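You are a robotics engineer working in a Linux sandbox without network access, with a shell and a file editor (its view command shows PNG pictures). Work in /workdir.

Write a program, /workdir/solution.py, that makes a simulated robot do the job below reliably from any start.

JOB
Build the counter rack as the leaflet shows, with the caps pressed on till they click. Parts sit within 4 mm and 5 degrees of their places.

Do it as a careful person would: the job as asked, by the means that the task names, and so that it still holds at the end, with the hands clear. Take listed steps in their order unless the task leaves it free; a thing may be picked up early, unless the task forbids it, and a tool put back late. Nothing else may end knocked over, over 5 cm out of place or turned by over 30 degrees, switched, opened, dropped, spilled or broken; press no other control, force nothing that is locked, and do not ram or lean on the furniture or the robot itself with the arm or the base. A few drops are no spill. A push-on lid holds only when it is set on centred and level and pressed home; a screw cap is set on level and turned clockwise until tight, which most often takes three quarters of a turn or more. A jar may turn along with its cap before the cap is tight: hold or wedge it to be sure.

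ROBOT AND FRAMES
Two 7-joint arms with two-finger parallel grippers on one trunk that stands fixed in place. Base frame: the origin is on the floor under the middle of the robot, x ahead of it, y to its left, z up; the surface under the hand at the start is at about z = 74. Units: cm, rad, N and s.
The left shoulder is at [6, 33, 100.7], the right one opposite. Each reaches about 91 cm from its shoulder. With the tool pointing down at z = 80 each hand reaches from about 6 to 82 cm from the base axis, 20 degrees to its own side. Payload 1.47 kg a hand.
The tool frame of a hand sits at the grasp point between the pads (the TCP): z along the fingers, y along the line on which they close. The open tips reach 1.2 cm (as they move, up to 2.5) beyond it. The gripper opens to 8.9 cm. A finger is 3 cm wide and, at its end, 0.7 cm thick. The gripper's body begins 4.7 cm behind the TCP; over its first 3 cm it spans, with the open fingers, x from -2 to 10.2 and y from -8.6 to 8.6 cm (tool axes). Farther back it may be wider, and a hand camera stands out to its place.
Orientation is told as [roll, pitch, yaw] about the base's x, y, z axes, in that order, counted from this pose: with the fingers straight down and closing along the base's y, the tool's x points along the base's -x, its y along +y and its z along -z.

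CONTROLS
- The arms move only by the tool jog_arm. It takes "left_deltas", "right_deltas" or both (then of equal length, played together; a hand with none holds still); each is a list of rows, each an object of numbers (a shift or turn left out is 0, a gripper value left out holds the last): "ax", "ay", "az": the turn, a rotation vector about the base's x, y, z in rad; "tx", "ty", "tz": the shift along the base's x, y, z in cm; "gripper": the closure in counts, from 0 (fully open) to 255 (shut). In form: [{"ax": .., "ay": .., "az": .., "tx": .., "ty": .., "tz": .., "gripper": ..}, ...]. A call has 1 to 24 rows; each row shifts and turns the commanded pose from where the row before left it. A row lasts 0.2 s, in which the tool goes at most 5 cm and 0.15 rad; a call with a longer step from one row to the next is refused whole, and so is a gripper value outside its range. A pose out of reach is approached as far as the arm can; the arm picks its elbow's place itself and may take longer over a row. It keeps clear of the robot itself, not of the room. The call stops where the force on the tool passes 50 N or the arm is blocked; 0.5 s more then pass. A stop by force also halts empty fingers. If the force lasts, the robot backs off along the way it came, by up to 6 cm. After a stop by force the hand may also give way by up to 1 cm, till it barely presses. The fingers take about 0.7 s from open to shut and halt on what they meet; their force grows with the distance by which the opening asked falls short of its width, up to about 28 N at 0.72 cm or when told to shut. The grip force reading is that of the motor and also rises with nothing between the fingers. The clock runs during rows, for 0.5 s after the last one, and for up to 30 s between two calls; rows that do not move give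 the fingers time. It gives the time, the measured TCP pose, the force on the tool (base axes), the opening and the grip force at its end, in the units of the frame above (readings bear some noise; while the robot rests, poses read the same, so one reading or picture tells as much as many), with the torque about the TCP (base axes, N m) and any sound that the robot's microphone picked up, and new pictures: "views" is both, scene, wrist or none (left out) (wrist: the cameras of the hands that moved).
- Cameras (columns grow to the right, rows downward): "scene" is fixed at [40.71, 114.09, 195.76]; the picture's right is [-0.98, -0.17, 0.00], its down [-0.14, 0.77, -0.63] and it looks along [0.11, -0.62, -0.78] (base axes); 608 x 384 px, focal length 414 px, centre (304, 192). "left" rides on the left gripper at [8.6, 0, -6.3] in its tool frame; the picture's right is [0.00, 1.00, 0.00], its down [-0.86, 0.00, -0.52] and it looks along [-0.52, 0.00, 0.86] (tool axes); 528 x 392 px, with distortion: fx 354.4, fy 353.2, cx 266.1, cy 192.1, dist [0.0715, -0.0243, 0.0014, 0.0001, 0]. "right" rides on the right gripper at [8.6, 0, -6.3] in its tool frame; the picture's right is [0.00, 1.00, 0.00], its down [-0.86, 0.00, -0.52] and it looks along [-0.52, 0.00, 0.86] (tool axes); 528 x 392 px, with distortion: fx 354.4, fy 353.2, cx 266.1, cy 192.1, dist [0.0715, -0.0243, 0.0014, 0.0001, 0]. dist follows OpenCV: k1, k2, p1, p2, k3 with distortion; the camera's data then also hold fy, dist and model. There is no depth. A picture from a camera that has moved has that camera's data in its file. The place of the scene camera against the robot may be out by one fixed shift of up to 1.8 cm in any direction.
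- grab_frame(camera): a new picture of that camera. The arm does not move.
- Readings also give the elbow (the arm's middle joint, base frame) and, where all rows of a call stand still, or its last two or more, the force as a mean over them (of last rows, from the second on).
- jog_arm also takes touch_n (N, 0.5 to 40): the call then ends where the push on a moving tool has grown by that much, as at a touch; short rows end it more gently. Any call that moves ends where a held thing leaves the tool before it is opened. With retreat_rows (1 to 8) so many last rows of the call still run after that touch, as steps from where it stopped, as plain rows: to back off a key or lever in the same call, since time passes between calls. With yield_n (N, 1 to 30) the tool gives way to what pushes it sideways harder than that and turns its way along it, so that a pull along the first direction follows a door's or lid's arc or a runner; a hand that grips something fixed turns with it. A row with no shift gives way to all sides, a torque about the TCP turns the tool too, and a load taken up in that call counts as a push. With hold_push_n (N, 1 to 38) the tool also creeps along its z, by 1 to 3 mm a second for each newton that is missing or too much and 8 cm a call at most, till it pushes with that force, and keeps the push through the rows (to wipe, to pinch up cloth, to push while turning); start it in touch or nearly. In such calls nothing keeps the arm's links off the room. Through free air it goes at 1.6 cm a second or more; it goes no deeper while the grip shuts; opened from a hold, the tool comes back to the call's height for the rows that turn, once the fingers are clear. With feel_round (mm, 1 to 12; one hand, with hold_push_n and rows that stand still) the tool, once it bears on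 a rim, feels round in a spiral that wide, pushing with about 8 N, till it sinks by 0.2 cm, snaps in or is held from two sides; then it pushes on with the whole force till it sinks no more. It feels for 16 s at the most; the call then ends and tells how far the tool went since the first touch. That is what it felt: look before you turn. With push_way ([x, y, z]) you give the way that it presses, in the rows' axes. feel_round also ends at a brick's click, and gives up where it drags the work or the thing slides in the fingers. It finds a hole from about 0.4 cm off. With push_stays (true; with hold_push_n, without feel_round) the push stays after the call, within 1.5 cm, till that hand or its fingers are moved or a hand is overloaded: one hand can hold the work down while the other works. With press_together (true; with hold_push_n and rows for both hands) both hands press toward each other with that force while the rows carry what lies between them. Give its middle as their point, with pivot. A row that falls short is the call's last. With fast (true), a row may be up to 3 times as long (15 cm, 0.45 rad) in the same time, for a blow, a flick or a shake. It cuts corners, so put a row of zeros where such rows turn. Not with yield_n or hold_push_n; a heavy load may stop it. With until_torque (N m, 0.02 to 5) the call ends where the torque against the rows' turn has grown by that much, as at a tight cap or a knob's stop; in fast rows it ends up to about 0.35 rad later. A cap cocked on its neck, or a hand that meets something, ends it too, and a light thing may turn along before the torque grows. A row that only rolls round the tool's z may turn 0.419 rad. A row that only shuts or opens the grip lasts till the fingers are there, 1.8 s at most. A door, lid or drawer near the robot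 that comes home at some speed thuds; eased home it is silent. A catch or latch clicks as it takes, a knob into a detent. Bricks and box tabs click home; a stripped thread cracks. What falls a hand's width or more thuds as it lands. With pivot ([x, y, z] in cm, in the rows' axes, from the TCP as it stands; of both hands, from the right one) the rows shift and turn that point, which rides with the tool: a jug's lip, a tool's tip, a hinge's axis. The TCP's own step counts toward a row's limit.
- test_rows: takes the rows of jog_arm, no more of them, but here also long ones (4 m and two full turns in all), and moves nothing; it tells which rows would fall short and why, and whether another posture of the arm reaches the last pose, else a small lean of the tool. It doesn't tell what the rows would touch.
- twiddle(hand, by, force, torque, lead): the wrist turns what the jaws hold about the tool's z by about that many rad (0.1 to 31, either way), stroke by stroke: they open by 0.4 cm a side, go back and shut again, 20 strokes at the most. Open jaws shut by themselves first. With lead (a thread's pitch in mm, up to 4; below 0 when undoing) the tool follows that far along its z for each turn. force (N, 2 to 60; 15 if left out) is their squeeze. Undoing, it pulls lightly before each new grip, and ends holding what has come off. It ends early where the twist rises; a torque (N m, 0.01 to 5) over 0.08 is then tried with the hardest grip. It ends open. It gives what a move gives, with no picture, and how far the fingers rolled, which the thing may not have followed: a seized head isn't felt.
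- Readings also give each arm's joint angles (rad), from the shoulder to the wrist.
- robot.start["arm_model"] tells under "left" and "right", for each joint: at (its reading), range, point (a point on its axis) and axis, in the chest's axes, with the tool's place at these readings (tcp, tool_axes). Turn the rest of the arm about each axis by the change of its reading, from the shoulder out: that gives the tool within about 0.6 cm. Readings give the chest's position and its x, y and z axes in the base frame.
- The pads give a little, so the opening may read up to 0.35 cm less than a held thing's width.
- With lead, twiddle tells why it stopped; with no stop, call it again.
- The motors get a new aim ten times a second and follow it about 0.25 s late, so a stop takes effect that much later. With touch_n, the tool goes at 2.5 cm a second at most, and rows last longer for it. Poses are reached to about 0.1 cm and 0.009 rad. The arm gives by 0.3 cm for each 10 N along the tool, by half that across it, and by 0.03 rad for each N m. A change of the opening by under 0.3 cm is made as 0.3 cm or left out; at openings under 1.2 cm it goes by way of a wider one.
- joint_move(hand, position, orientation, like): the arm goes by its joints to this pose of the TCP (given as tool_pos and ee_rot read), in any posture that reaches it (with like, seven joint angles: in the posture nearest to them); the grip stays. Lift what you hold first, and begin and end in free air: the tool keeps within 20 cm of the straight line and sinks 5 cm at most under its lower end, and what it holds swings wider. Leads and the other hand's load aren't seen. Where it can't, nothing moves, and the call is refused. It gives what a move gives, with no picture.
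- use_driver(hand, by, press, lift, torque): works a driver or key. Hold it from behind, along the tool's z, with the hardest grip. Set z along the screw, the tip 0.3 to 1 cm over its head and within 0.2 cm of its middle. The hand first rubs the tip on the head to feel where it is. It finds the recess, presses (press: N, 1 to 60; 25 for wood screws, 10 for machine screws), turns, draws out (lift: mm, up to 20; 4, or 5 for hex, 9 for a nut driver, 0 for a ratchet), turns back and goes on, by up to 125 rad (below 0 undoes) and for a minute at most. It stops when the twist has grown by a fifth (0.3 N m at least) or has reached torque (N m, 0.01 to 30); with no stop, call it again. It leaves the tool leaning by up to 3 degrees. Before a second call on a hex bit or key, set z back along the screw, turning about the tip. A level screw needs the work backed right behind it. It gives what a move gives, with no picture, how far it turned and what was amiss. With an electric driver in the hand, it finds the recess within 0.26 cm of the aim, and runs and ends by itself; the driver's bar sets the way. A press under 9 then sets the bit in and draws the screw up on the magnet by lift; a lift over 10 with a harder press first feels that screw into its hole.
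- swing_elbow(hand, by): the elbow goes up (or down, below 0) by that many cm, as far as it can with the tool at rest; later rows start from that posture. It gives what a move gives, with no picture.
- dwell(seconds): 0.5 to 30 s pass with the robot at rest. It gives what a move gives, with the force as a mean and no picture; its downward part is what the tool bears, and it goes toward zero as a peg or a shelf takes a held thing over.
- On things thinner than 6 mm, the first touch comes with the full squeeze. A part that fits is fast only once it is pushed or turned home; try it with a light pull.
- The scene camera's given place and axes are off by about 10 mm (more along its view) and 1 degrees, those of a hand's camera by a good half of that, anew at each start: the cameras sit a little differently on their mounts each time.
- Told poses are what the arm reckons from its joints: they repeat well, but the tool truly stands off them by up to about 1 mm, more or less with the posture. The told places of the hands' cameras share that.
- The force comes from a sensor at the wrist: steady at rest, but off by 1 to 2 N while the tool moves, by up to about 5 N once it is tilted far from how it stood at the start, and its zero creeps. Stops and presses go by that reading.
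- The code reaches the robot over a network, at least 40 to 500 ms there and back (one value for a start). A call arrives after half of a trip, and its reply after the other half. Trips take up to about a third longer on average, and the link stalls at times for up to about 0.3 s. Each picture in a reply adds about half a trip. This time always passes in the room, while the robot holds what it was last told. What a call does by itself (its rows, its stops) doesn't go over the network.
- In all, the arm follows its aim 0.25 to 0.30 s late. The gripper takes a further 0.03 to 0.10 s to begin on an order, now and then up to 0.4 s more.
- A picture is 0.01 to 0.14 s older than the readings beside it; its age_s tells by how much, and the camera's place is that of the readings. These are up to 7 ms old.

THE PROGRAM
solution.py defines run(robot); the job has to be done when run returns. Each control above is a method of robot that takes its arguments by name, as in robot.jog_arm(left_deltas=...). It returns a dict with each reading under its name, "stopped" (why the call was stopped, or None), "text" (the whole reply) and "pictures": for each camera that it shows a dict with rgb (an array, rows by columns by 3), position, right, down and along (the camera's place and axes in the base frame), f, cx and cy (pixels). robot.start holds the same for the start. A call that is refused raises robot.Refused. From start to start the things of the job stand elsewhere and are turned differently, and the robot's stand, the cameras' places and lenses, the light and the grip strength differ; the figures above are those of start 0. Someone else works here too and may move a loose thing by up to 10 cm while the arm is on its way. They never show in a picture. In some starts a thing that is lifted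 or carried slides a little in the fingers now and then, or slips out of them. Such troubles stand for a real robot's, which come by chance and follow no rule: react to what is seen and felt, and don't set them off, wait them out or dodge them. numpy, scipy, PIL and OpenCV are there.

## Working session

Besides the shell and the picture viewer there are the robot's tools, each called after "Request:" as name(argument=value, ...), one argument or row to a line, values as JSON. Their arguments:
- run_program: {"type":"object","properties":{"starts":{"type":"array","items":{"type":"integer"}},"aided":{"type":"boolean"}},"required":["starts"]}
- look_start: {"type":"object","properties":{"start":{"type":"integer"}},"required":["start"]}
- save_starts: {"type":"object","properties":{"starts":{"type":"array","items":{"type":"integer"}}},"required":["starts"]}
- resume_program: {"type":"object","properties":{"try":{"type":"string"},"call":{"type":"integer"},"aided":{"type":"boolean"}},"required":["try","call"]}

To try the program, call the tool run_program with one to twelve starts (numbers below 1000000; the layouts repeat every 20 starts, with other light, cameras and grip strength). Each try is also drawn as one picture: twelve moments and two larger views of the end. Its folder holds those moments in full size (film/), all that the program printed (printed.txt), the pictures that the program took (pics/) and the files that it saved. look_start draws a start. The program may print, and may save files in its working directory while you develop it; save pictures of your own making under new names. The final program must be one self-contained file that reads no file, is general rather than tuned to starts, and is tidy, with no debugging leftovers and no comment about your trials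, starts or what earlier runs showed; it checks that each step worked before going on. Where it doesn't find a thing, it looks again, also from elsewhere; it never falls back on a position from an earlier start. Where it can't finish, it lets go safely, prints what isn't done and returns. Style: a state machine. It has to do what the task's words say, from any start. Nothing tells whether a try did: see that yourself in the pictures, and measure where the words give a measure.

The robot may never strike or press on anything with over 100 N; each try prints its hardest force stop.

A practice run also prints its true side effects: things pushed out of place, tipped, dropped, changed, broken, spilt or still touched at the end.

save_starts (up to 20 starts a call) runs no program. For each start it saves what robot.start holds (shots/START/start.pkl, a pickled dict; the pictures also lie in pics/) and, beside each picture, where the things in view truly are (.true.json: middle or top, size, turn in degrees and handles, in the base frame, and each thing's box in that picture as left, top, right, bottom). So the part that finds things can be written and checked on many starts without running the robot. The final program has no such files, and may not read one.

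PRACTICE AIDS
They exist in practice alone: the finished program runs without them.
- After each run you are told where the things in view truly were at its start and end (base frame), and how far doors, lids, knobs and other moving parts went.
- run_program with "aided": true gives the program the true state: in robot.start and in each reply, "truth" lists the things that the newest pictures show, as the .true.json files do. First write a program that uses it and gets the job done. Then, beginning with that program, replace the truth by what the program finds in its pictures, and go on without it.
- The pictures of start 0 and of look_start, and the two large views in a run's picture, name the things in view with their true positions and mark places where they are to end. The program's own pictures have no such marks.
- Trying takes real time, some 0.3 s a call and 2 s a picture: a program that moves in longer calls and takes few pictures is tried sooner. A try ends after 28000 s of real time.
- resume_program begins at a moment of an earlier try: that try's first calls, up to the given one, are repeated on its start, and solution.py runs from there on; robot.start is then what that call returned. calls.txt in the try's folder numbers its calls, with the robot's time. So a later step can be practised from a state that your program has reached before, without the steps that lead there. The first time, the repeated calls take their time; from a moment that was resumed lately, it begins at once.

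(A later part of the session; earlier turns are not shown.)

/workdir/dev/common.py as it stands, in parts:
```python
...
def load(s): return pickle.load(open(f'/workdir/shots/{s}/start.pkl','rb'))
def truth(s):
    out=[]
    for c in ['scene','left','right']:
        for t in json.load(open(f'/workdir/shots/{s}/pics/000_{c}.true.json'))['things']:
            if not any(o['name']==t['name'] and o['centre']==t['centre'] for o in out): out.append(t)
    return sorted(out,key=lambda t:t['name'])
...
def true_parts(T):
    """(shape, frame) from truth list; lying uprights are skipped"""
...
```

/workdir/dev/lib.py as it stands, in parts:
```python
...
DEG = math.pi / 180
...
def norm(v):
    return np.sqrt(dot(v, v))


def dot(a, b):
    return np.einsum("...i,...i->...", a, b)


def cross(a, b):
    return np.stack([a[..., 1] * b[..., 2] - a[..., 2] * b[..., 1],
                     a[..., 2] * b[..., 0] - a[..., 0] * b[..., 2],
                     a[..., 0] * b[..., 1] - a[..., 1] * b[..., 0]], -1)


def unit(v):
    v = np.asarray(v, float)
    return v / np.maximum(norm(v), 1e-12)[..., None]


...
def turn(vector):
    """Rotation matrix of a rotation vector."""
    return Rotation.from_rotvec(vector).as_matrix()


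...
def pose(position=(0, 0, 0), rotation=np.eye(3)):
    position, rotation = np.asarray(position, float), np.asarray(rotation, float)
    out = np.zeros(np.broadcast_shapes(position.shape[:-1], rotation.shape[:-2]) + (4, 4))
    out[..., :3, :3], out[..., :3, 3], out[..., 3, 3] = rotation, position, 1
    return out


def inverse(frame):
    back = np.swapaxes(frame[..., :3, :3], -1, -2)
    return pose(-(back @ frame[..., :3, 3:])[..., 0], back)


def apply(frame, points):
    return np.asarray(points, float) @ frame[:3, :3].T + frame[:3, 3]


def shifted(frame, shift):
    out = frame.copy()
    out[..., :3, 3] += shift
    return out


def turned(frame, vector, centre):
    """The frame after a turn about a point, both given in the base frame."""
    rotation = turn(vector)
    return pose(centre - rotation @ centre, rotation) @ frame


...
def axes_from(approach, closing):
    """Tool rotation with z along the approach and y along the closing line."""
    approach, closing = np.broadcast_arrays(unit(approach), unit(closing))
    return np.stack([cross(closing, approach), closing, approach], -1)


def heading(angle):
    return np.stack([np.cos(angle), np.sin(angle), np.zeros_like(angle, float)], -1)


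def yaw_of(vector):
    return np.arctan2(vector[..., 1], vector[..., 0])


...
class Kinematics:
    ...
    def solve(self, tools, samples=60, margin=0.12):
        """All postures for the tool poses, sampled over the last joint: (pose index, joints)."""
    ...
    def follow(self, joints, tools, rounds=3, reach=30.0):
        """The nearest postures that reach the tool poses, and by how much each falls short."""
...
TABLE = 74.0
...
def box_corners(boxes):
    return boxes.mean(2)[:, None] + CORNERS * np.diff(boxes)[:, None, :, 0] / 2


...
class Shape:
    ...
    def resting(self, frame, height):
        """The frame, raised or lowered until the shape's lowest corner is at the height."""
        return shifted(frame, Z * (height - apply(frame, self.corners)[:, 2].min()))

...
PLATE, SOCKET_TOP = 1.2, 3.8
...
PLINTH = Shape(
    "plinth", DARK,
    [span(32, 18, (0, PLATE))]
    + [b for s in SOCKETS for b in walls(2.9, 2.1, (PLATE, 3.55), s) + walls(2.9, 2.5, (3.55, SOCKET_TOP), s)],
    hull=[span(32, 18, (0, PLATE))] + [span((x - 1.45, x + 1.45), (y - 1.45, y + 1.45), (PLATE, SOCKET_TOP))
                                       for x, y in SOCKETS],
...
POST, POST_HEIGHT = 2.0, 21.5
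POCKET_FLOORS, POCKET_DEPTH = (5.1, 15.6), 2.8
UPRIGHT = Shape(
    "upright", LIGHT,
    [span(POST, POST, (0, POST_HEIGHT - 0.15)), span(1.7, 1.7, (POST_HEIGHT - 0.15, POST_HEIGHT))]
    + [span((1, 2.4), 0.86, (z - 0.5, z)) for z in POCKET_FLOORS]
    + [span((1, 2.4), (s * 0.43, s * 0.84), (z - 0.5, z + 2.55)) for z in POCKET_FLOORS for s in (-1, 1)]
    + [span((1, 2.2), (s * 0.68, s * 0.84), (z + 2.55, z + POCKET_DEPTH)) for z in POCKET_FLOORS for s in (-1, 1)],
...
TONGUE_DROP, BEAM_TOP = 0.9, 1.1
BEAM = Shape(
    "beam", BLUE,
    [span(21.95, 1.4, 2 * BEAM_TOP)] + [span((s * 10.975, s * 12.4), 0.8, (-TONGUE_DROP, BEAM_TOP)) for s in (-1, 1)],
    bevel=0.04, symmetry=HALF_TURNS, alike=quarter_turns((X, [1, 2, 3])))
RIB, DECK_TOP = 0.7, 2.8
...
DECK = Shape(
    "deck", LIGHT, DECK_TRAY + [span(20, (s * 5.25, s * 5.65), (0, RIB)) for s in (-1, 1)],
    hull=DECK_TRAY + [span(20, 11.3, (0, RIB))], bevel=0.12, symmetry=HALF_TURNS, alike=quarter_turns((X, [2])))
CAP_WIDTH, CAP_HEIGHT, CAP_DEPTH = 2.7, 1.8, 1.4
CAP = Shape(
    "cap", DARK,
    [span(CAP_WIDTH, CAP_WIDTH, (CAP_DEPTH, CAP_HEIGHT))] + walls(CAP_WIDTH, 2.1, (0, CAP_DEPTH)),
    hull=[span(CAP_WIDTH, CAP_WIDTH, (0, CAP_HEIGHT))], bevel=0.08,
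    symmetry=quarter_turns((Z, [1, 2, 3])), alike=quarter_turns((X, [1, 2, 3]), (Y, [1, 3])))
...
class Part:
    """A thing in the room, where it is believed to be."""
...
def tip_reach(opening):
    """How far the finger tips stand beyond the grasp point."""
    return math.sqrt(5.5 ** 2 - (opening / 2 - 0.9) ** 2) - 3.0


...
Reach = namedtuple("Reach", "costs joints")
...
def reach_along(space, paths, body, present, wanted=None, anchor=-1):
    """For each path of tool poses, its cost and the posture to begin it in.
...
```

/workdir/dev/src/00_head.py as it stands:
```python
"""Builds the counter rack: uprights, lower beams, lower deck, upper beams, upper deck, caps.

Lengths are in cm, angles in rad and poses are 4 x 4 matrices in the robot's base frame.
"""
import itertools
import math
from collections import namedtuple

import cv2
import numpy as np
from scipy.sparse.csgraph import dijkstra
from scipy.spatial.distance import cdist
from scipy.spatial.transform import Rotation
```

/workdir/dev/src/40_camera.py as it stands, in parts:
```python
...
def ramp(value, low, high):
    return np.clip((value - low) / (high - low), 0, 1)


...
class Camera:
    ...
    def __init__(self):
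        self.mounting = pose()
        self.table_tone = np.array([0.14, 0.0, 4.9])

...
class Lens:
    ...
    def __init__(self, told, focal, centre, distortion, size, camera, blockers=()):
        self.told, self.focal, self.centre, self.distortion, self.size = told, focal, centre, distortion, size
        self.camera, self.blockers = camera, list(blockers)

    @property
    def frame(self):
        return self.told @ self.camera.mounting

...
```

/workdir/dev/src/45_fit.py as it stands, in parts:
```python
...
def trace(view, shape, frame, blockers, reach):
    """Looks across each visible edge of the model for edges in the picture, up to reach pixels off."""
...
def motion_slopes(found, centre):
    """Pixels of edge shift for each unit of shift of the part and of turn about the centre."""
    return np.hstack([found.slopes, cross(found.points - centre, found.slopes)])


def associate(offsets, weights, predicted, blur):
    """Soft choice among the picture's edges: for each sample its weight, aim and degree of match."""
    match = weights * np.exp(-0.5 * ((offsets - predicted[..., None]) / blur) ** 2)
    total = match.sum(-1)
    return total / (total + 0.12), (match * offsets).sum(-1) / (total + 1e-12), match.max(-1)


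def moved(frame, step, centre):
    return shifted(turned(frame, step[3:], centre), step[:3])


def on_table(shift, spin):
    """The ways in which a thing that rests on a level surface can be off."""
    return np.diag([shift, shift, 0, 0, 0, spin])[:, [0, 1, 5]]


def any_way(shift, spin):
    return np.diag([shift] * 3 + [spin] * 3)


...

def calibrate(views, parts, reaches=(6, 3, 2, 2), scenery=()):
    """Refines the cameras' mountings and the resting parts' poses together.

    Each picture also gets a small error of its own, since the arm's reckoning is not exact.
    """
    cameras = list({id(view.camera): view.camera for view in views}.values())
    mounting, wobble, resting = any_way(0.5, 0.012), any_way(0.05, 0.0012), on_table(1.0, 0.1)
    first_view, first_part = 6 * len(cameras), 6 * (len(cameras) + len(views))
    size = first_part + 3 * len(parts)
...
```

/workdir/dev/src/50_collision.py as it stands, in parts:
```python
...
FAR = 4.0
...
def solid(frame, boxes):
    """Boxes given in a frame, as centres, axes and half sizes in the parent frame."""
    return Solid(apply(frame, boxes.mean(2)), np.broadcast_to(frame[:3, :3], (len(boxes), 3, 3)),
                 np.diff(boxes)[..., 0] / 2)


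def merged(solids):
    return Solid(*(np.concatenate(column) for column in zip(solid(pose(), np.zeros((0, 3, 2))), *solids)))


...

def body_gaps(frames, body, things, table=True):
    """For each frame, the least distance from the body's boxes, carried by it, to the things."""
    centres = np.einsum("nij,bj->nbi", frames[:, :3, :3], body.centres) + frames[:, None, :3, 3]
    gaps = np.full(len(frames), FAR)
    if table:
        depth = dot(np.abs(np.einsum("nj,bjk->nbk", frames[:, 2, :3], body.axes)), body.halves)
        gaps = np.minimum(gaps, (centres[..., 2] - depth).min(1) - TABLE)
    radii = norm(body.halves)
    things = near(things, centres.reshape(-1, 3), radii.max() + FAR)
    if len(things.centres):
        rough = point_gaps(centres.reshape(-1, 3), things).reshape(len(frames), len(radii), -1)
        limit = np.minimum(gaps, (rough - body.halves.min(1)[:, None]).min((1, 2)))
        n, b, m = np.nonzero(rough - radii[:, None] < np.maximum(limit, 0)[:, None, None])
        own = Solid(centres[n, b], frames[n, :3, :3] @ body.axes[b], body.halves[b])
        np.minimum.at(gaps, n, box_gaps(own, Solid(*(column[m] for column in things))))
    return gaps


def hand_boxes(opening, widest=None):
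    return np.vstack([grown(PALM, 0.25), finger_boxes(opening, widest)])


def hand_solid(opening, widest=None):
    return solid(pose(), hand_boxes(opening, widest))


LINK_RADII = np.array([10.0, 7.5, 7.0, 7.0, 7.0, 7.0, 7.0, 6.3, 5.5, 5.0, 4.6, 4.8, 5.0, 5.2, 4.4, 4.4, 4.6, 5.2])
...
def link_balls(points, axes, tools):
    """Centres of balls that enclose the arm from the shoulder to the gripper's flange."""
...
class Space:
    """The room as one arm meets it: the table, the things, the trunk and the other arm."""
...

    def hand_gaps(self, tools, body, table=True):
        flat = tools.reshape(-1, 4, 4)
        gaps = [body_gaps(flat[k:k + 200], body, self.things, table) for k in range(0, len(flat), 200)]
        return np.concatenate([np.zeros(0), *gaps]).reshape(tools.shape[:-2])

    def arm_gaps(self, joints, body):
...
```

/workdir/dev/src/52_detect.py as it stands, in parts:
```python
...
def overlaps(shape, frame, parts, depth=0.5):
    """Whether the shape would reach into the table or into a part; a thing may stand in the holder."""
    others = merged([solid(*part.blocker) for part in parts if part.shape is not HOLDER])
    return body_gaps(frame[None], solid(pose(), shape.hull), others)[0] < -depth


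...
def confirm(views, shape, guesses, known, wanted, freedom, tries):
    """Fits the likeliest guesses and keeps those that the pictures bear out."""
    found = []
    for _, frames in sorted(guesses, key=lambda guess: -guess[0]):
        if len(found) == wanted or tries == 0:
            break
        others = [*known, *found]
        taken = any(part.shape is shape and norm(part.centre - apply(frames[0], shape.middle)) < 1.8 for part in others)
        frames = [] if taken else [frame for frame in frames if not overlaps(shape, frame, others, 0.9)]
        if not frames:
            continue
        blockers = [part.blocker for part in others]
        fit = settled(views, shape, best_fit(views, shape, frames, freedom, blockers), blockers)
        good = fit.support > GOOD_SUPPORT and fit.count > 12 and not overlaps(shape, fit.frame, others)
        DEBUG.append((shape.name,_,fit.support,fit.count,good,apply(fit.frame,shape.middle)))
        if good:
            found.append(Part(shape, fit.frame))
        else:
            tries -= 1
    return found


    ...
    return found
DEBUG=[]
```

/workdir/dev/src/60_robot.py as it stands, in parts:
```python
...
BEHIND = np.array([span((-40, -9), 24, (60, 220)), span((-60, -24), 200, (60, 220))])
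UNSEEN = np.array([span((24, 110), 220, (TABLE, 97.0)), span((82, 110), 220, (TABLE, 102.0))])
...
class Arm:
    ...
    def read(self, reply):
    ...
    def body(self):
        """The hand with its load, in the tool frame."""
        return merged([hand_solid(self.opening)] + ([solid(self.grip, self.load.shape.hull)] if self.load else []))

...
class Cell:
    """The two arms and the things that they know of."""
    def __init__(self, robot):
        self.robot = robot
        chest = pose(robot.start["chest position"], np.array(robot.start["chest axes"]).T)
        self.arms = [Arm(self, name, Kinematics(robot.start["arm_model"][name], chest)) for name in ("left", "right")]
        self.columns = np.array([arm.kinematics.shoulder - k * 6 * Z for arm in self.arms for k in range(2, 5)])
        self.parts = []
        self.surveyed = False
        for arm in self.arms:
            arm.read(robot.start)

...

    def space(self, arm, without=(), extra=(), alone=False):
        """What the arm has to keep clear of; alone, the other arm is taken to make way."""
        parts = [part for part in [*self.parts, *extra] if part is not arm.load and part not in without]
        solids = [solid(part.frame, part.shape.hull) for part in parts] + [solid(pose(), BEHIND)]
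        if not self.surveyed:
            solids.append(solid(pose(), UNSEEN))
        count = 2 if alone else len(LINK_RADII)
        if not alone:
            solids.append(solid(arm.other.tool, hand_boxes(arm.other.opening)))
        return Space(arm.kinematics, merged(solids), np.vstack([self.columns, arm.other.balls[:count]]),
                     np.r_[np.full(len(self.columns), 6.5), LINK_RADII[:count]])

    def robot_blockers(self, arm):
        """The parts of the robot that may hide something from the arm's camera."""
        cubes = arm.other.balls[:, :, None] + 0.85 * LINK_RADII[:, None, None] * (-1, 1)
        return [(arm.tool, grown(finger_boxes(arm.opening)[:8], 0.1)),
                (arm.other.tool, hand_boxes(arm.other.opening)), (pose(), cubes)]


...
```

```bash
cd /workdir; python3 - <<'E'
s=open('dev/src/50_collision.py').read()
s=s.replace('''def body_gaps(frames, body, things, table=True):
    """For each frame, the least distance from the body's boxes, carried by it, to the things."""
    centres = np.einsum("nij,bj->nbi", frames[:, :3, :3], body.centres) + frames[:, None, :3, 3]
    gaps = np.full(len(frames), FAR)
    if table:
        depth = dot(np.abs(np.einsum("nj,bjk->nbk", frames[:, 2, :3], body.axes)), body.halves)
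        gaps = np.minimum(gaps, (centres[..., 2] - depth).min(1) - TABLE)
    radii = norm(body.halves)
''','''def table_gaps(frames, body):
    """For each frame, how high over the table it carries the body's lowest corner."""
    depth = dot(np.abs(np.einsum("nj,bjk->nbk", frames[:, 2, :3], body.axes)), body.halves)
    return (frames[:, 2, :3] @ body.centres.T - depth).min(1) + frames[:, 2, 3] - TABLE


def body_gaps(frames, body, things):
    """For each frame, the least distance from the body's boxes, carried by it, to the things."""
    if len(frames) > 200 or not len(frames):
        return np.concatenate([np.zeros(0), *(body_gaps(frames[k:k + 200], body, things) for k in range(0, len(frames), 200))])
    centres = np.einsum("nij,bj->nbi", frames[:, :3, :3], body.centres) + frames[:, None, :3, 3]
    gaps, radii = np.full(len(frames), FAR), norm(body.halves)
''')
s=s.replace('''    def hand_gaps(self, tools, body, table=True):
        flat = tools.reshape(-1, 4, 4)
        gaps = [body_gaps(flat[k:k + 200], body, self.things, table) for k in range(0, len(flat), 200)]
        return np.concatenate([np.zeros(0), *gaps]).reshape(tools.shape[:-2])
''','''    def hand_gaps(self, tools, body):
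        return np.minimum(body_gaps(tools, body, self.things), table_gaps(tools, body))
''')
open('dev/src/50_collision.py','w').write(s)
s=open('dev/src/52_detect.py').read()
s=s.replace('''    return body_gaps(frame[None], solid(pose(), shape.hull), others)[0] < -depth''','''    body = solid(pose(), shape.hull)
    return min(body_gaps(frame[None], body, others)[0], table_gaps(frame[None], body)[0]) < -depth''')
s=s.replace('''        DEBUG.append((shape.name,_,fit.support,fit.count,good,apply(fit.frame,shape.middle)))
''','').replace('DEBUG=[]\n','')
open('dev/src/52_detect.py','w').write(s)

s=open('dev/src/45_fit.py').read()
s=s[:s.index('def calibrate')]+'''Unknown = namedtuple("Unknown", "part freedom centre")


def adjust(views, unknowns, scenery, reaches, wobbles=None, mounting=0.0):
    """Refines the poses of several parts together with the pictures' own small errors.

    With mounting above zero, the cameras' mountings are refined too.
    """
    cameras = list({id(view.camera): view.camera for view in views}.values())
    wobbles = [0.05] * len(views) if wobbles is None else wobbles
    freedoms = ([any_way(mounting, 0.024 * mounting)] * len(cameras) + [any_way(w, 0.024 * w) for w in wobbles]
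                + [unknown.freedom for unknown in unknowns])
    ends = np.cumsum([freedom.shape[1] for freedom in freedoms])
    columns = np.split(np.arange(ends[-1]), ends[:-1])
    first_view, first_part = len(cameras), len(cameras) + len(views)
    parts = [unknown.part for unknown in unknowns]
    everything = parts + [part for part in scenery if part not in parts]
    state = np.zeros(ends[-1])
    for reach in reaches:
        blocks = []
        for (v, view), (p, (part, _, centre)) in itertools.product(enumerate(views), enumerate(unknowns)):
            found = trace(view, part.shape, part.frame, [other.blocker for other in everything if other is not part], reach)
            if found:
                eye = -motion_slopes(found, view.frame[:3, 3]) @ np.kron(np.eye(2), view.frame[:3, :3])
                owners = cameras.index(view.camera), first_view + v, first_part + p
                slopes = [motion @ freedoms[k] for motion, k in zip((eye, eye, motion_slopes(found, centre)), owners)]
                blocks.append((np.concatenate([columns[k] for k in owners]), np.hstack(slopes), found))
        step = np.zeros_like(state)
        for blur in np.geomspace(max(0.4 * reach, 0.9), 0.7, 7):
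            information, pull = np.eye(len(state)), -state
            for used, slopes, found in blocks:
                share, aim, _ = associate(found.offsets, found.weights, slopes @ step[used], blur)
                weighted = slopes.T * share / (1.5 * blur) ** 2
                information[np.ix_(used, used)] += weighted @ slopes
                pull[used] += weighted @ aim
            step = np.linalg.solve(information, pull)
        state = state + step
        changes = [freedom @ step[used] for freedom, used in zip(freedoms, columns)]
        for owner, change in zip([*cameras, *views], changes):
            owner.error = owner.error @ pose(change[:3], turn(change[3:]))
        for (part, _, centre), change in zip(unknowns, changes[first_part:]):
            part.frame = moved(part.frame, change, centre)


def calibrate(views, parts, scenery, reaches):
    """Refines the cameras' mountings on parts that rest on the table."""
    adjust(views, [Unknown(part, on_table(1.0, 0.1), part.centre) for part in parts], scenery, reaches, mounting=0.5)
'''
open('dev/src/45_fit.py','w').write(s)
s=open('dev/src/40_camera.py').read()
s=s.replace("self.mounting = pose()","self.error = pose()").replace("return self.told @ self.camera.mounting","return self.told @ self.camera.error @ self.error")
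s=s.replace("        self.camera, self.blockers = camera, list(blockers)\n","        self.camera, self.blockers, self.error = camera, list(blockers), pose()\n")
open('dev/src/40_camera.py','w').write(s)
h=open('dev/src/00_head.py').read()
h=h.replace('from collections import namedtuple\n','from collections import namedtuple\nfrom enum import Enum, auto\nfrom functools import cache\n')
open('dev/src/00_head.py','w').write(h)
E
cat > dev/src/62_grasps.py <<'E'
# --------------------------------------------------------------------------------------
# Grasps, as tool poses in the part's frame
# --------------------------------------------------------------------------------------

Grasps = namedtuple("Grasps", "tools widths costs askew")
FINGER_ROOM = 1.1
HAND_BALLS = np.array([(0, 0, 0.5, 3.0), (0, 3.5, -4.5, 3.4), (0, -3.5, -4.5, 3.4), (0, 0, -10.5, 5.8),
                       (0, 0, -17, 5.8), (9.2, 0, -8.5, 3.6), (0, 0, -26, 8.5)])


def backed(tools, distance):
    """The tool poses, drawn back along their fingers."""
    return shifted(tools, -distance * tools[..., :3, 2])


def pinches(shape, centres, closing, width, depths, cost=0.0, askew=False, angles=range(0, 360, 15)):
    """Grasps that close along one line round the centres, with the tips so deep beyond them."""
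    first = -Z if abs(closing[2]) < 0.5 else Y
    tools, costs = [], []
    for centre, depth, angle, sign in itertools.product(np.array(centres, float), depths, angles, (1, -1)):
        approach = math.cos(angle * DEG) * first + math.sin(angle * DEG) * cross(closing, first)
        tools.append(pose(centre + approach * (depth - tip_reach(width)), axes_from(approach, sign * closing)))
        costs.append(cost + 0.1 * norm(centre - shape.middle) + 0.8 * (max(depths) - depth))
    tools, hand, part = np.array(tools), hand_solid(width + 0.4, width + FINGER_ROOM), solid(pose(), shape.hull)
    free = np.min([body_gaps(backed(tools, distance), hand, part) for distance in (0, 2, 4)], 0) > 0.15
    return Grasps(tools[free], np.full(free.sum(), width), np.array(costs)[free], np.full(free.sum(), askew))


def corner_pinches(shape, centres, width, depths):
    """Grasps on a square part that are turned against its faces, for where the arm can do no better."""
    return [pinches(shape, centres, heading((quarter + angle) * DEG),
                    round(width * math.sqrt(2) * math.cos((45 - abs(angle)) * DEG), 2), depths,
                    cost=1.0 + abs(angle) / 15, askew=True, angles=range(-90, 91, 15))
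            for quarter in (0, 90) for angle in (-30, -15, 15, 30, 45)]


@cache
def grasps_of(shape):
    if shape is UPRIGHT:
        along = [(0, 0, z) for z in (2.5, 6.3, 9.8, 11.5, 13.2, 16.5, 20.2)]
        groups = [pinches(shape, along, closing, POST, (0.55, 1.5)) for closing in (X, Y)]
        groups += corner_pinches(shape, [(0, 0, 11.5), (0, 0, 20.2)], POST, (1.8,))
    elif shape is BEAM:
        along = [(x, 0, 0) for x in range(-8, 9, 2)]
        angles = [side + tilt for side in (0, 180) for tilt in range(-60, 61, 15)]
        groups = [pinches(shape, along, Y, 1.4, (0.15, 0.75), angles=angles),
                  pinches(shape, along, Z, 2.2, (0.35, 0.9), cost=0.8, angles=angles)]
    elif shape is DECK:
        angles, depths = range(-60, 61, 10), (0.3, 0.65, 0.95)
        groups = [pinches(shape, [(x, y, 2.2) for x in (-4, -2, 0, 2, 4) for y in (-7.05, 7.05)], Y, 0.3, depths, angles=angles),
                  pinches(shape, [(x, y, 2.2) for x in (-10.65, 10.65) for y in (-2, 0, 2)], X, 0.3, depths, 3.0, angles=angles)]
        groups = [group._replace(costs=group.costs + 0.3 * np.abs(dot(group.tools[:, :2, 3], cross(group.tools[:, :3, 1], Z)[:, :2])))
                  for group in groups]
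    else:
        centre = [(0, 0, 1.0)]
        groups = [pinches(shape, centre, closing, CAP_WIDTH, (-0.1, 0.3, 0.7)) for closing in (X, Y)]
        groups += corner_pinches(shape, centre, CAP_WIDTH, (0.3, 0.7))
    return Grasps(*(np.concatenate(column) for column in zip(*groups)))


@cache
def twins_of(shape):
    """For each turn that leaves the shape as it is, which grasp each grasp turns into."""
    tools = grasps_of(shape).tools
    return np.array([cdist((symmetry @ tools).reshape(-1, 16), tools.reshape(-1, 16)).argmin(1) for symmetry in shape.symmetry])


def crowding(first, second):
    """Cost of having one hand at each of the first tool poses and the other at each of the second."""
    one, two = (HAND_BALLS[:, :3] @ np.swapaxes(tools[:, :3, :3], 1, 2) + tools[:, None, :3, 3] for tools in (first, second))
    gaps = np.full((len(first), len(second)), FAR)
    for a, b in np.ndindex(len(HAND_BALLS), len(HAND_BALLS)):
        np.minimum(gaps, cdist(one[:, a], two[:, b]) - HAND_BALLS[a, 3] - HAND_BALLS[b, 3], out=gaps)
    spread = ramp(cdist(one[:, -1], two[:, -1]), 20.0, 42.0)
    return np.where(gaps > 0.2, 0.25 * (FAR - gaps) + 2.0 * (1 - spread), np.inf).astype(np.float32)


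@cache
def crowding_of(shape):
    return crowding(grasps_of(shape).tools, grasps_of(shape).tools)
E
cat > dev/src/64_places.py <<'E'
# --------------------------------------------------------------------------------------
# The places of the parts in the rack, and the way into each
# --------------------------------------------------------------------------------------

RACK_TOP = TABLE + PLATE + POST_HEIGHT
Step = namedtuple("Step", "frame look", defaults=(False,))


def level_frame(position, along):
    return pose(position, turn(yaw_of(along) * Z))


def raised(frame, height):
    return shifted(frame, height * Z)


class Place:
    """Where a part belongs. Its goal follows from where the things that bear it really are.

    The way in is a list of the part's frames that ends right over the goal. The hand leaves by
    drawing back along its fingers and then, where it would stand among the uprights, by rising.
    """

    shape, drops, draw_back, rise_to = None, (0.0,), 8.0, 0.0

    def __init__(self, name, bearers):
        self.name, self.bearers, self.part = name, bearers, None

    @property
    def frame(self):
        return self.part.frame if self.part else self.goal()

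    def goal(self):
        raise NotImplementedError

    def way_in(self, goal):
        raise NotImplementedError

    def key_points(self):
        """Points of the part at which it has to fit, in its own frame."""
        raise NotImplementedError


class Base(Place):
    shape = PLINTH


class Socket(Place):
    shape = UPRIGHT

    def __init__(self, name, base, x, y):
        super().__init__(name, [base])
        self.seat = level_frame((x, y, PLATE), -x * X)

    def goal(self):
        return self.bearers[0].frame @ self.seat

    def way_in(self, goal):
        return [Step(raised(goal, 9.0)), Step(raised(goal, 3.6), look=True)]

    def key_points(self):
        return np.array([(0, 0, 0.0), (0, 0, 8.0)])


class Pockets(Place):
    """A beam has only 2 mm of play between its uprights, so it is swung in between them end by end."""

    shape, drops, draw_back, rise_to = BEAM, (0.0, 0.4, 0.8, 1.2), 4.0, RACK_TOP + 5.0

    def __init__(self, name, sockets, floor):
        super().__init__(name, sockets)
        self.floor = floor

    def goal(self):
        a, b = (apply(socket.frame, (POST / 2, 0, self.floor + TONGUE_DROP)) for socket in self.bearers)
        return level_frame((a + b) / 2, b - a)

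    def way_in(self, goal):
        along, over = goal[:3, 0], raised(goal, POCKET_DEPTH + 0.8)
        side = -np.sign(goal[0, 1])
        aside = side * goal[:3, 1]
        swung = turned(over, -side * 6.5 * DEG * Z, apply(over, 12.4 * X))
        beside = shifted(swung, 2.6 * aside - 0.6 * along)
        return [Step(raised(beside, RACK_TOP + 4.0 - beside[2, 3])), Step(beside, look=True),
                Step(shifted(swung, -0.6 * along)), Step(shifted(swung, 0.22 * along)),
                Step(shifted(over, 0.22 * along)), Step(over)]

    def key_points(self):
        return np.array([(-12.0, 0, 0), (12.0, 0, 0)])


class Shelf(Place):
    shape, draw_back, rise_to = DECK, 4.0, RACK_TOP + 5.0

    def __init__(self, name, beams, sockets):
        super().__init__(name, [*beams, *sockets])

    def goal(self):
        beams, posts = (np.array([place.frame for place in group]) for group in (self.bearers[:2], self.bearers[2:]))
        along = unit(beams[0, :3, 0] + np.sign(beams[0, :3, 0] @ beams[1, :3, 0]) * beams[1, :3, 0])
        centre = beams[:, :3, 3].mean(0) + (BEAM_TOP - RIB) * Z
        between_posts = (posts[:, :3, 3] + posts[:, :3, 2] * (centre[2] - posts[:, 2:3, 3])).mean(0)
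        return level_frame(centre + along * ((between_posts - centre) @ along), along)

    def way_in(self, goal):
        over_pockets = TABLE + PLATE + POCKET_FLOORS[1] + POCKET_DEPTH + 0.2 - goal[2, 3]
        last = [Step(raised(goal, 1.6), look=True)] if over_pockets > 3 else []
        return [Step(raised(goal, RACK_TOP + 3.0 - goal[2, 3])), Step(raised(goal, over_pockets), look=True), *last]

    def key_points(self):
        return np.array([(x, y, RIB) for x in (-10.5, 10.5) for y in (-6.0, 6.0)])


class PostTop(Place):
    shape, draw_back = CAP, 7.0

    def goal(self):
        return self.bearers[0].frame @ pose((POST_HEIGHT - CAP_DEPTH) * Z)

    def way_in(self, goal):
        return [Step(raised(goal, 6.0)), Step(raised(goal, CAP_DEPTH + 0.8), look=True)]

    def key_points(self):
        return box_corners(CAP.hull)[0]


class Spot(Place):
    """A free spot on the table."""

    def __init__(self, shape, frame):
        super().__init__("table", [])
        self.shape, self.rest = shape, frame

    def goal(self):
        return self.rest

    def way_in(self, goal):
        return [Step(raised(goal, 6.0)), Step(raised(goal, 1.0))]


def rack_stages(plinth):
    """The leaflet's steps in their order. Within a step the far side comes first."""
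    base = Base("plinth", [])
    base.part = plinth
    far = np.sign(plinth.frame[0, 1])
    left = np.sign(plinth.frame[1, 0])
    rows = {name: [Socket(f"{name} {end} upright", base, 13.5 * left * x, 6.5 * far * y) for end, x in (("left", 1), ("right", -1))]
            for name, y in (("far", 1), ("near", -1))}
    sockets = [*rows["far"], *rows["near"]]
    stages = [sockets]
    for level, floor in zip(("lower", "upper"), POCKET_FLOORS):
        beams = [Pockets(f"{level} {name} beam", row, floor) for name, row in rows.items()]
        stages += [beams, [Shelf(f"{level} deck", beams, sockets)]]
    return stages + [[PostTop(f"cap of the {socket.name}", [socket]) for socket in sockets]]
E
cat > dev/src/66_routes.py <<'E'
# --------------------------------------------------------------------------------------
# Choosing arms and grasps
# --------------------------------------------------------------------------------------

LEAST_GAP, HOVER, LIFT = 0.22, 8.0, 4.5
HANDOVER_COST, SET_DOWN_COST = 4.0, 25.0


def sweep(paths, anchor):
    """The poses along the paths, at most 3 cm apart, beginning with the anchor."""
    yield paths[:, anchor]
    for a, b in itertools.pairwise(paths.swapaxes(0, 1)):
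        shift = b[:, :3, 3] - a[:, :3, 3]
        count = math.ceil(norm(shift).max() / 3.0)
        for k in range(count):
            yield shifted(a, shift * k / count)
    yield paths[:, -1]


def judge(arm, space, paths, widths, anchor):
    """Cost and first posture for each path of the hand, with fingers set for things of these widths."""
    kinematics = arm.kinematics
    wrists = backed(paths[:, anchor], -kinematics.wrist_in_tool[2])[:, :3, 3]
    reach = kinematics.upper + kinematics.fore + norm(kinematics.wrist_in_tool[:2])
    gaps = np.where(norm(wrists - kinematics.shoulder) < reach, FAR, -FAR)
    for width in np.unique(widths[gaps > 0]):
        hand, group = hand_solid(width, width + FINGER_ROOM), np.nonzero((widths == width) & (gaps > 0))[0]
        for tools in sweep(paths[group], anchor):
            alive = gaps[group] > LEAST_GAP
            apart = np.where(table_gaps(tools[alive], hand) > LEAST_GAP, FAR, -FAR)
            apart[apart > 0] = body_gaps(tools[alive][apart > 0], hand, space.things)
            gaps[group[alive]] = np.minimum(gaps[group[alive]], apart)
    costs, joints = reach_along(space, paths, hand_solid(4.0), arm.joints, gaps > LEAST_GAP, anchor)
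    return Reach(costs + 1.5 * (1 - ramp(gaps, LEAST_GAP, 1.5)), joints)


def picking(arm, space, part, tools, widths):
    """Cost and first posture for taking the part with each grasp; space does not hold the part."""
    at = part.frame @ tools
    lifted = body_gaps(np.array([raised(part.frame, h) for h in (1.5, 3.0, LIFT)]), solid(pose(), part.shape.hull), space.things)
    blocked = np.inf if lifted.min() < -0.3 else 0.0
    costs, joints = judge(arm, space, np.stack([backed(at, HOVER), at, raised(at, LIFT)], 1), widths, 1)
    return Reach(costs + blocked, joints)


def least_drops(space, place, goals, tools, widths):
    """How far over its seat the part has to be let go, for the fingers to keep off what is below."""
    drops, seated = np.full(len(tools), place.drops[-1]), goals @ tools
    for drop, width in itertools.product(place.drops[-2::-1], np.unique(widths)):
        group = np.nonzero(widths == width)[0]
        gaps = space.hand_gaps(raised(seated[group], drop), hand_solid(width, width + FINGER_ROOM))
        drops[group[gaps > LEAST_GAP + 0.1]] = drop
    return drops


def way_out(place, seated):
    """The hand's poses after it has let go."""
    back = backed(seated, place.draw_back)
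    return [back, shifted(back, np.maximum(place.rise_to - back[..., 2:3, 3], 0.0) * Z)]


def placing(arm, space, place, goals, tools, widths):
    """Cost and first posture for bringing the part to each goal with the grasp that goes with it."""
    ways = np.array([[step.frame for step in place.way_in(goal)] for goal in goals.reshape(-1, 4, 4)]) @ tools[:, None]
    drops = least_drops(space, place, goals, tools, widths)
    seated = shifted(goals @ tools, drops[:, None] * Z)
    paths = np.concatenate([ways, np.stack([seated, *way_out(place, seated)], 1)], 1)
    costs, joints = judge(arm, space, paths, widths, ways.shape[1])
    return Reach(costs + 1.5 * drops, joints)


def passed_on(crowded, costs):
    """For each giver's grasp, the cost of going on by way of each taker's grasp."""
    return HANDOVER_COST + crowded + costs.astype(np.float32)


def onward_costs(cell, place, without):
    """For each arm and grasp, the cost of getting from there into the place, by up to two handovers."""
    shape, grasps = place.shape, grasps_of(place.shape)
    direct = {}
    for arm in cell.arms:
        square, costs = ~grasps.askew, np.full(len(grasps.tools), np.inf)
        costs[square] = placing(arm, cell.space(arm, without, postures=()), place, place.goal(),
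                                grasps.tools[square], grasps.widths[square]).costs
        direct[arm] = costs[twins_of(shape)].min(0)
    onward = direct
    for _ in range(2 if shape in (UPRIGHT, BEAM) else 0):
        onward = {arm: np.minimum(direct[arm], passed_on(crowding_of(shape), taking_costs(shape, onward[arm.other])).min(1))
                  for arm in cell.arms}
    return onward


def taking_costs(shape, onward):
    grasps = grasps_of(shape)
    return np.where(grasps.askew, np.inf, grasps.costs + onward)


def set_down_costs(shape):
    """Cost of going on by way of the table; it is least for grasps from the part's upper side."""
    return SET_DOWN_COST + 2.0 * (1 + grasps_of(shape).tools[:, 2, 2]) * (shape is not UPRIGHT)


Pick = namedtuple("Pick", "cost arm part tool width")


def best_pick(cell, part, onward=None, without=(), extra=(), unrest=0.0):
    """The cheapest way to take up a part, counting what has to follow."""
    grasps, picks = grasps_of(part.shape), []
    usable = ~grasps.askew | (part.frame[2, 2] > 0.99)
    for arm in cell.arms:
        costs = np.full(len(usable), np.inf)
        space = cell.space(arm, [part, *without], extra, postures=())
        costs[usable] = picking(arm, space, part, grasps.tools[usable], grasps.widths[usable]).costs
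        costs += grasps.costs + np.minimum(set_down_costs(part.shape), onward[arm] if onward else np.inf)
        best = np.argmin(costs + unrest * cell.random.random(len(costs)))
        picks.append(Pick(costs[best], arm, part, grasps.tools[best], grasps.widths[best]))
    return min(picks, key=lambda pick: pick.cost)


def plan_meeting(giver, tool, width):
    """Postures in which the giver shows its load and the other hand hovers before this grasp on it."""
    cell, taker, part = giver.cell, giver.other, giver.load
    own = inverse(giver.grip)
    rotations = Rotation.random(2500, cell.random).as_matrix()
    across = unit(rotations @ (backed(own, 24.0) - backed(tool, 24.0))[:3, 3]) * giver.side
    forward = rotations @ (own[:3, 2] + tool[:3, 2])
    rotations = rotations[(across[:, 1] > 0.6) & (forward[:, 0] > -0.3) & (forward[:, 2] < 0.5)]
    centres = cell.random.uniform((42, -14, 88), (58, 14, 114), (len(rotations), 3))
    frames = pose(centres - rotations @ part.shape.middle, rotations)
    spaces = [cell.space(arm, [part], postures=()) for arm in (giver, taker)]
    frames = frames[spaces[0].hand_gaps(frames, solid(pose(), part.shape.hull)) > 3.0]
    if not len(frames):
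        return None
    paths = (np.stack([frames @ own, backed(frames @ own, HOVER)], 1), np.stack([backed(frames @ tool, HOVER), frames @ tool], 1))
    giving = judge(giver, spaces[0], paths[0], np.full(len(frames), giver.opening + 2.0), 0)
    taking = judge(taker, spaces[1], paths[1], np.full(len(frames), width + 2.0), 1)
    costs = giving.costs + taking.costs + 0.04 * (frames[:, :3, :3] @ part.shape.middle + frames[:, :3, 3])[:, 2]
    for k in np.argsort(costs)[:min(20, np.isfinite(costs).sum())]:
        giver_ends, taker_ends = (np.vstack([reach.joints[k], arm.kinematics.follow(reach.joints[k], path[k, 1:], 4)[0]])
                                  for arm, reach, path in zip((giver, taker), (giving, taking), paths))
        if cell.space(taker, [part], postures=giver_ends).gaps(taker_ends, hand_solid(width + 2.0)).min() > 0.8:
            return giving.joints[k], taking.joints[k]
    return None
E
python3 - <<'E'
s=open('/workdir/dev/src/60_robot.py').read()
a=s.index('    def space(self, arm'); b=s.index('    def robot_blockers')
s=s[:a]+'''    def space(self, arm, without=(), extra=(), postures=None):
        """What the arm has to keep clear of, with the other arm in the given postures or as it stands."""
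        other = arm.other
        parts = [part for part in [*self.parts, *extra] if part is not arm.load and part not in without]
        solids = [solid(*part.blocker) for part in parts] + [solid(pose(), boxes) for boxes in (BEHIND, *self.unseen)]
        balls, radii = [self.columns, other.kinematics.shoulder], [np.full(len(self.columns), 6.5), LINK_RADII[:1]]
        for posture in [other.joints] if postures is None else postures:
            frames = other.kinematics.frames(posture)
            solids.append(solid(frames[2][0], hand_boxes(other.opening)))
            balls.append(link_balls(*frames)[0])
            radii.append(LINK_RADII)
        return Space(arm.kinematics, merged(solids), np.vstack(balls), np.concatenate(radii))

'''+s[b:]
s=s.replace("        self.surveyed = False\n","        self.unseen = [UNSEEN]\n        self.random = np.random.default_rng(0)\n")
open('/workdir/dev/src/60_robot.py','w').write(s)
E
python3 dev/build.py
cat >> dev/common.py <<'E'
def found_parts(s):
    """parts as detected in the recorded survey, or from the truth where there is none"""
    import lib as L, os
    SH={x.name:x for x in (L.PLINTH,L.UPRIGHT,L.BEAM,L.DECK,L.CAP,L.HOLDER,L.LEAFLET)}
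    if os.path.exists(f'/workdir/tmp/found{s}.pkl'): return [L.Part(SH[n],f) for n,f in pickle.load(open(f'/workdir/tmp/found{s}.pkl','rb'))]
    P=[L.Part(*p) for p in true_parts(truth(s))]
    if not any(p.shape is L.PLINTH for p in P): P.append(L.Part(L.PLINTH,L.pose((71,10,74),L.turn(-L.Z*np.pi/2))))
    P=[L.Part(p.shape,p.shape.resting(p.frame,74.)) for p in P]
    ref=found_parts(14); d=[p for p in P if p.shape is L.PLINTH][0].centre-ref[0].centre
    return P+[L.Part(p.shape,L.shifted(p.frame,d*(1,1,0))) for p in ref if p.shape in (L.LEAFLET,L.HOLDER) and not any(q.shape is p.shape for q in P)]
E
cat > tmp/t11.py <<'E'
import sys,time; sys.path.insert(0,'/workdir/dev')
from common import *; from lib import *
np.set_printoptions(precision=2,suppress=True,linewidth=200)
class R:
    class Refused(Exception): pass
    def __init__(s,n): s.start=load(n)
for sh in (UPRIGHT,BEAM,DECK,CAP):
    t=time.time(); g=grasps_of(sh); tw=twins_of(sh); print(sh.name,len(g.tools),g.askew.sum(),time.time()-t,max(np.abs(S@g.tools-g.tools[k]).max() for S,k in zip(sh.symmetry,tw)))
for s in map(int,sys.argv[1:]):
    c=Cell(R(s)); c.unseen=[]; c.parts=found_parts(s); pl=[p for p in c.parts if p.shape is PLINTH][0]; print(s,pl.centre)
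    for stage in rack_stages(pl):
        for place in stage:
            t=time.time(); loose=[p for p in c.parts if p.shape is place.shape and not p.done]
            on=onward_costs(c,place,loose); t1=time.time()-t
            picks=[best_pick(c,p,on) for p in loose]; b=min(picks,key=lambda p:p.cost)
            print(f'{place.name:32s}',np.array([on[a].min() for a in c.arms]),'%.1fs %.1fs'%(t1,time.time()-t-t1),np.array([p.cost for p in picks]),b.arm.name,b.part.centre,b.tool[:3,3],b.tool[:3,2])
            b.part.frame=place.goal(); b.part.done=True; place.part=b.part
E
python3 tmp/t11.py 3
```

```text
upright 852 262 0.20889520645141602 0.0
beam 956 0 0.15401673316955566 1.7763568394002505e-15
deck 524 0 0.14147377014160156 1.3322676295501878e-15
cap 808 520 0.12256741523742676 1.7763568394002505e-15
3 [70.9  -0.07 75.9 ]
far left upright                 [0.98 2.01] 0.5s 2.1s [2.56 2.97 2.76 5.62] left [41.7  38.35 84.75] [ 0.   -0.71 12.21] [ 0.    0.71 -0.71]
far right upright                [1.93 1.47] 0.2s 1.3s [3.69 4.06 9.74] left [56.71 14.6  84.75] [ 0.    0.87 12.  ] [-0.   -0.87 -0.5 ]
near left upright                [0.53 1.34] 0.4s 0.8s [2.44 3.38] left [56.11 30.85 84.75] [ 0.   0.  17.5] [-0.  0. -1.]
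near right upright               [1.22 0.87] 0.4s 0.2s [8.36] left [80.08 50.24 84.75] [-0.71  0.   20.91] [ 0.71 -0.   -0.71]
lower far beam                   [5.65 5.78] 0.6s 0.4s [14.33 14.01 13.98 14.3 ] right [ 64.55 -30.7   75.1 ] [-6.    0.    1.75] [-0.  0. -1.]
lower near beam                  [1.54 2.34] 0.9s 0.3s [5.62 5.2  6.36] right [ 70.67 -35.97  75.1 ] [-4.    0.    1.75] [-0.  0. -1.]
lower deck                       [1.64 2.25] 0.1s 0.4s [7.34 5.63] right [ 65.54 -49.87  75.4 ] [-0.37  7.05  4.32] [ 0.17 -0.   -0.98]
upper far beam                   [2.15 2.39] 0.3s 0.2s [10.85 10.82] right [ 70.39 -21.34  75.1 ] [-9.17  0.    2.03] [ 0.5  -0.   -0.87]
upper near beam                  [1.08 1.41] 1.5s 0.1s [4.19] right [ 68.88 -25.66  75.1 ] [-2.    0.    1.75] [-0.  0. -1.]
upper deck                       [0.84 1.45] 0.3s 0.1s [7.03] left [76.31 26.62 75.4 ] [2.   7.05 4.35] [-0.  0. -1.]
cap of the far left upright      [2.63  inf] 0.1s 0.6s [4.28 4.81  inf 4.93] left [50.99 -1.69 74.9 ] [-1.09  0.    2.89] [ 0.5  -0.   -0.87]
cap of the far right upright     [ inf 3.09] 0.1s 0.4s [4.85  inf 4.72] right [55.11 -7.28 74.9 ] [0.   1.09 2.89] [-0.   -0.5  -0.87]
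cap of the near left upright     [1.85 2.64] 0.2s 0.2s [3.41  inf] left [56.13 -0.15 74.9 ] [-1.09  0.    2.89] [ 0.5  -0.   -0.87]
cap of the near right upright    [2.55 2.17] 0.2s 0.0s [inf] left [87.19  2.21 74.9 ] [0.   0.   3.58] [ 0.  0. -1.]
```

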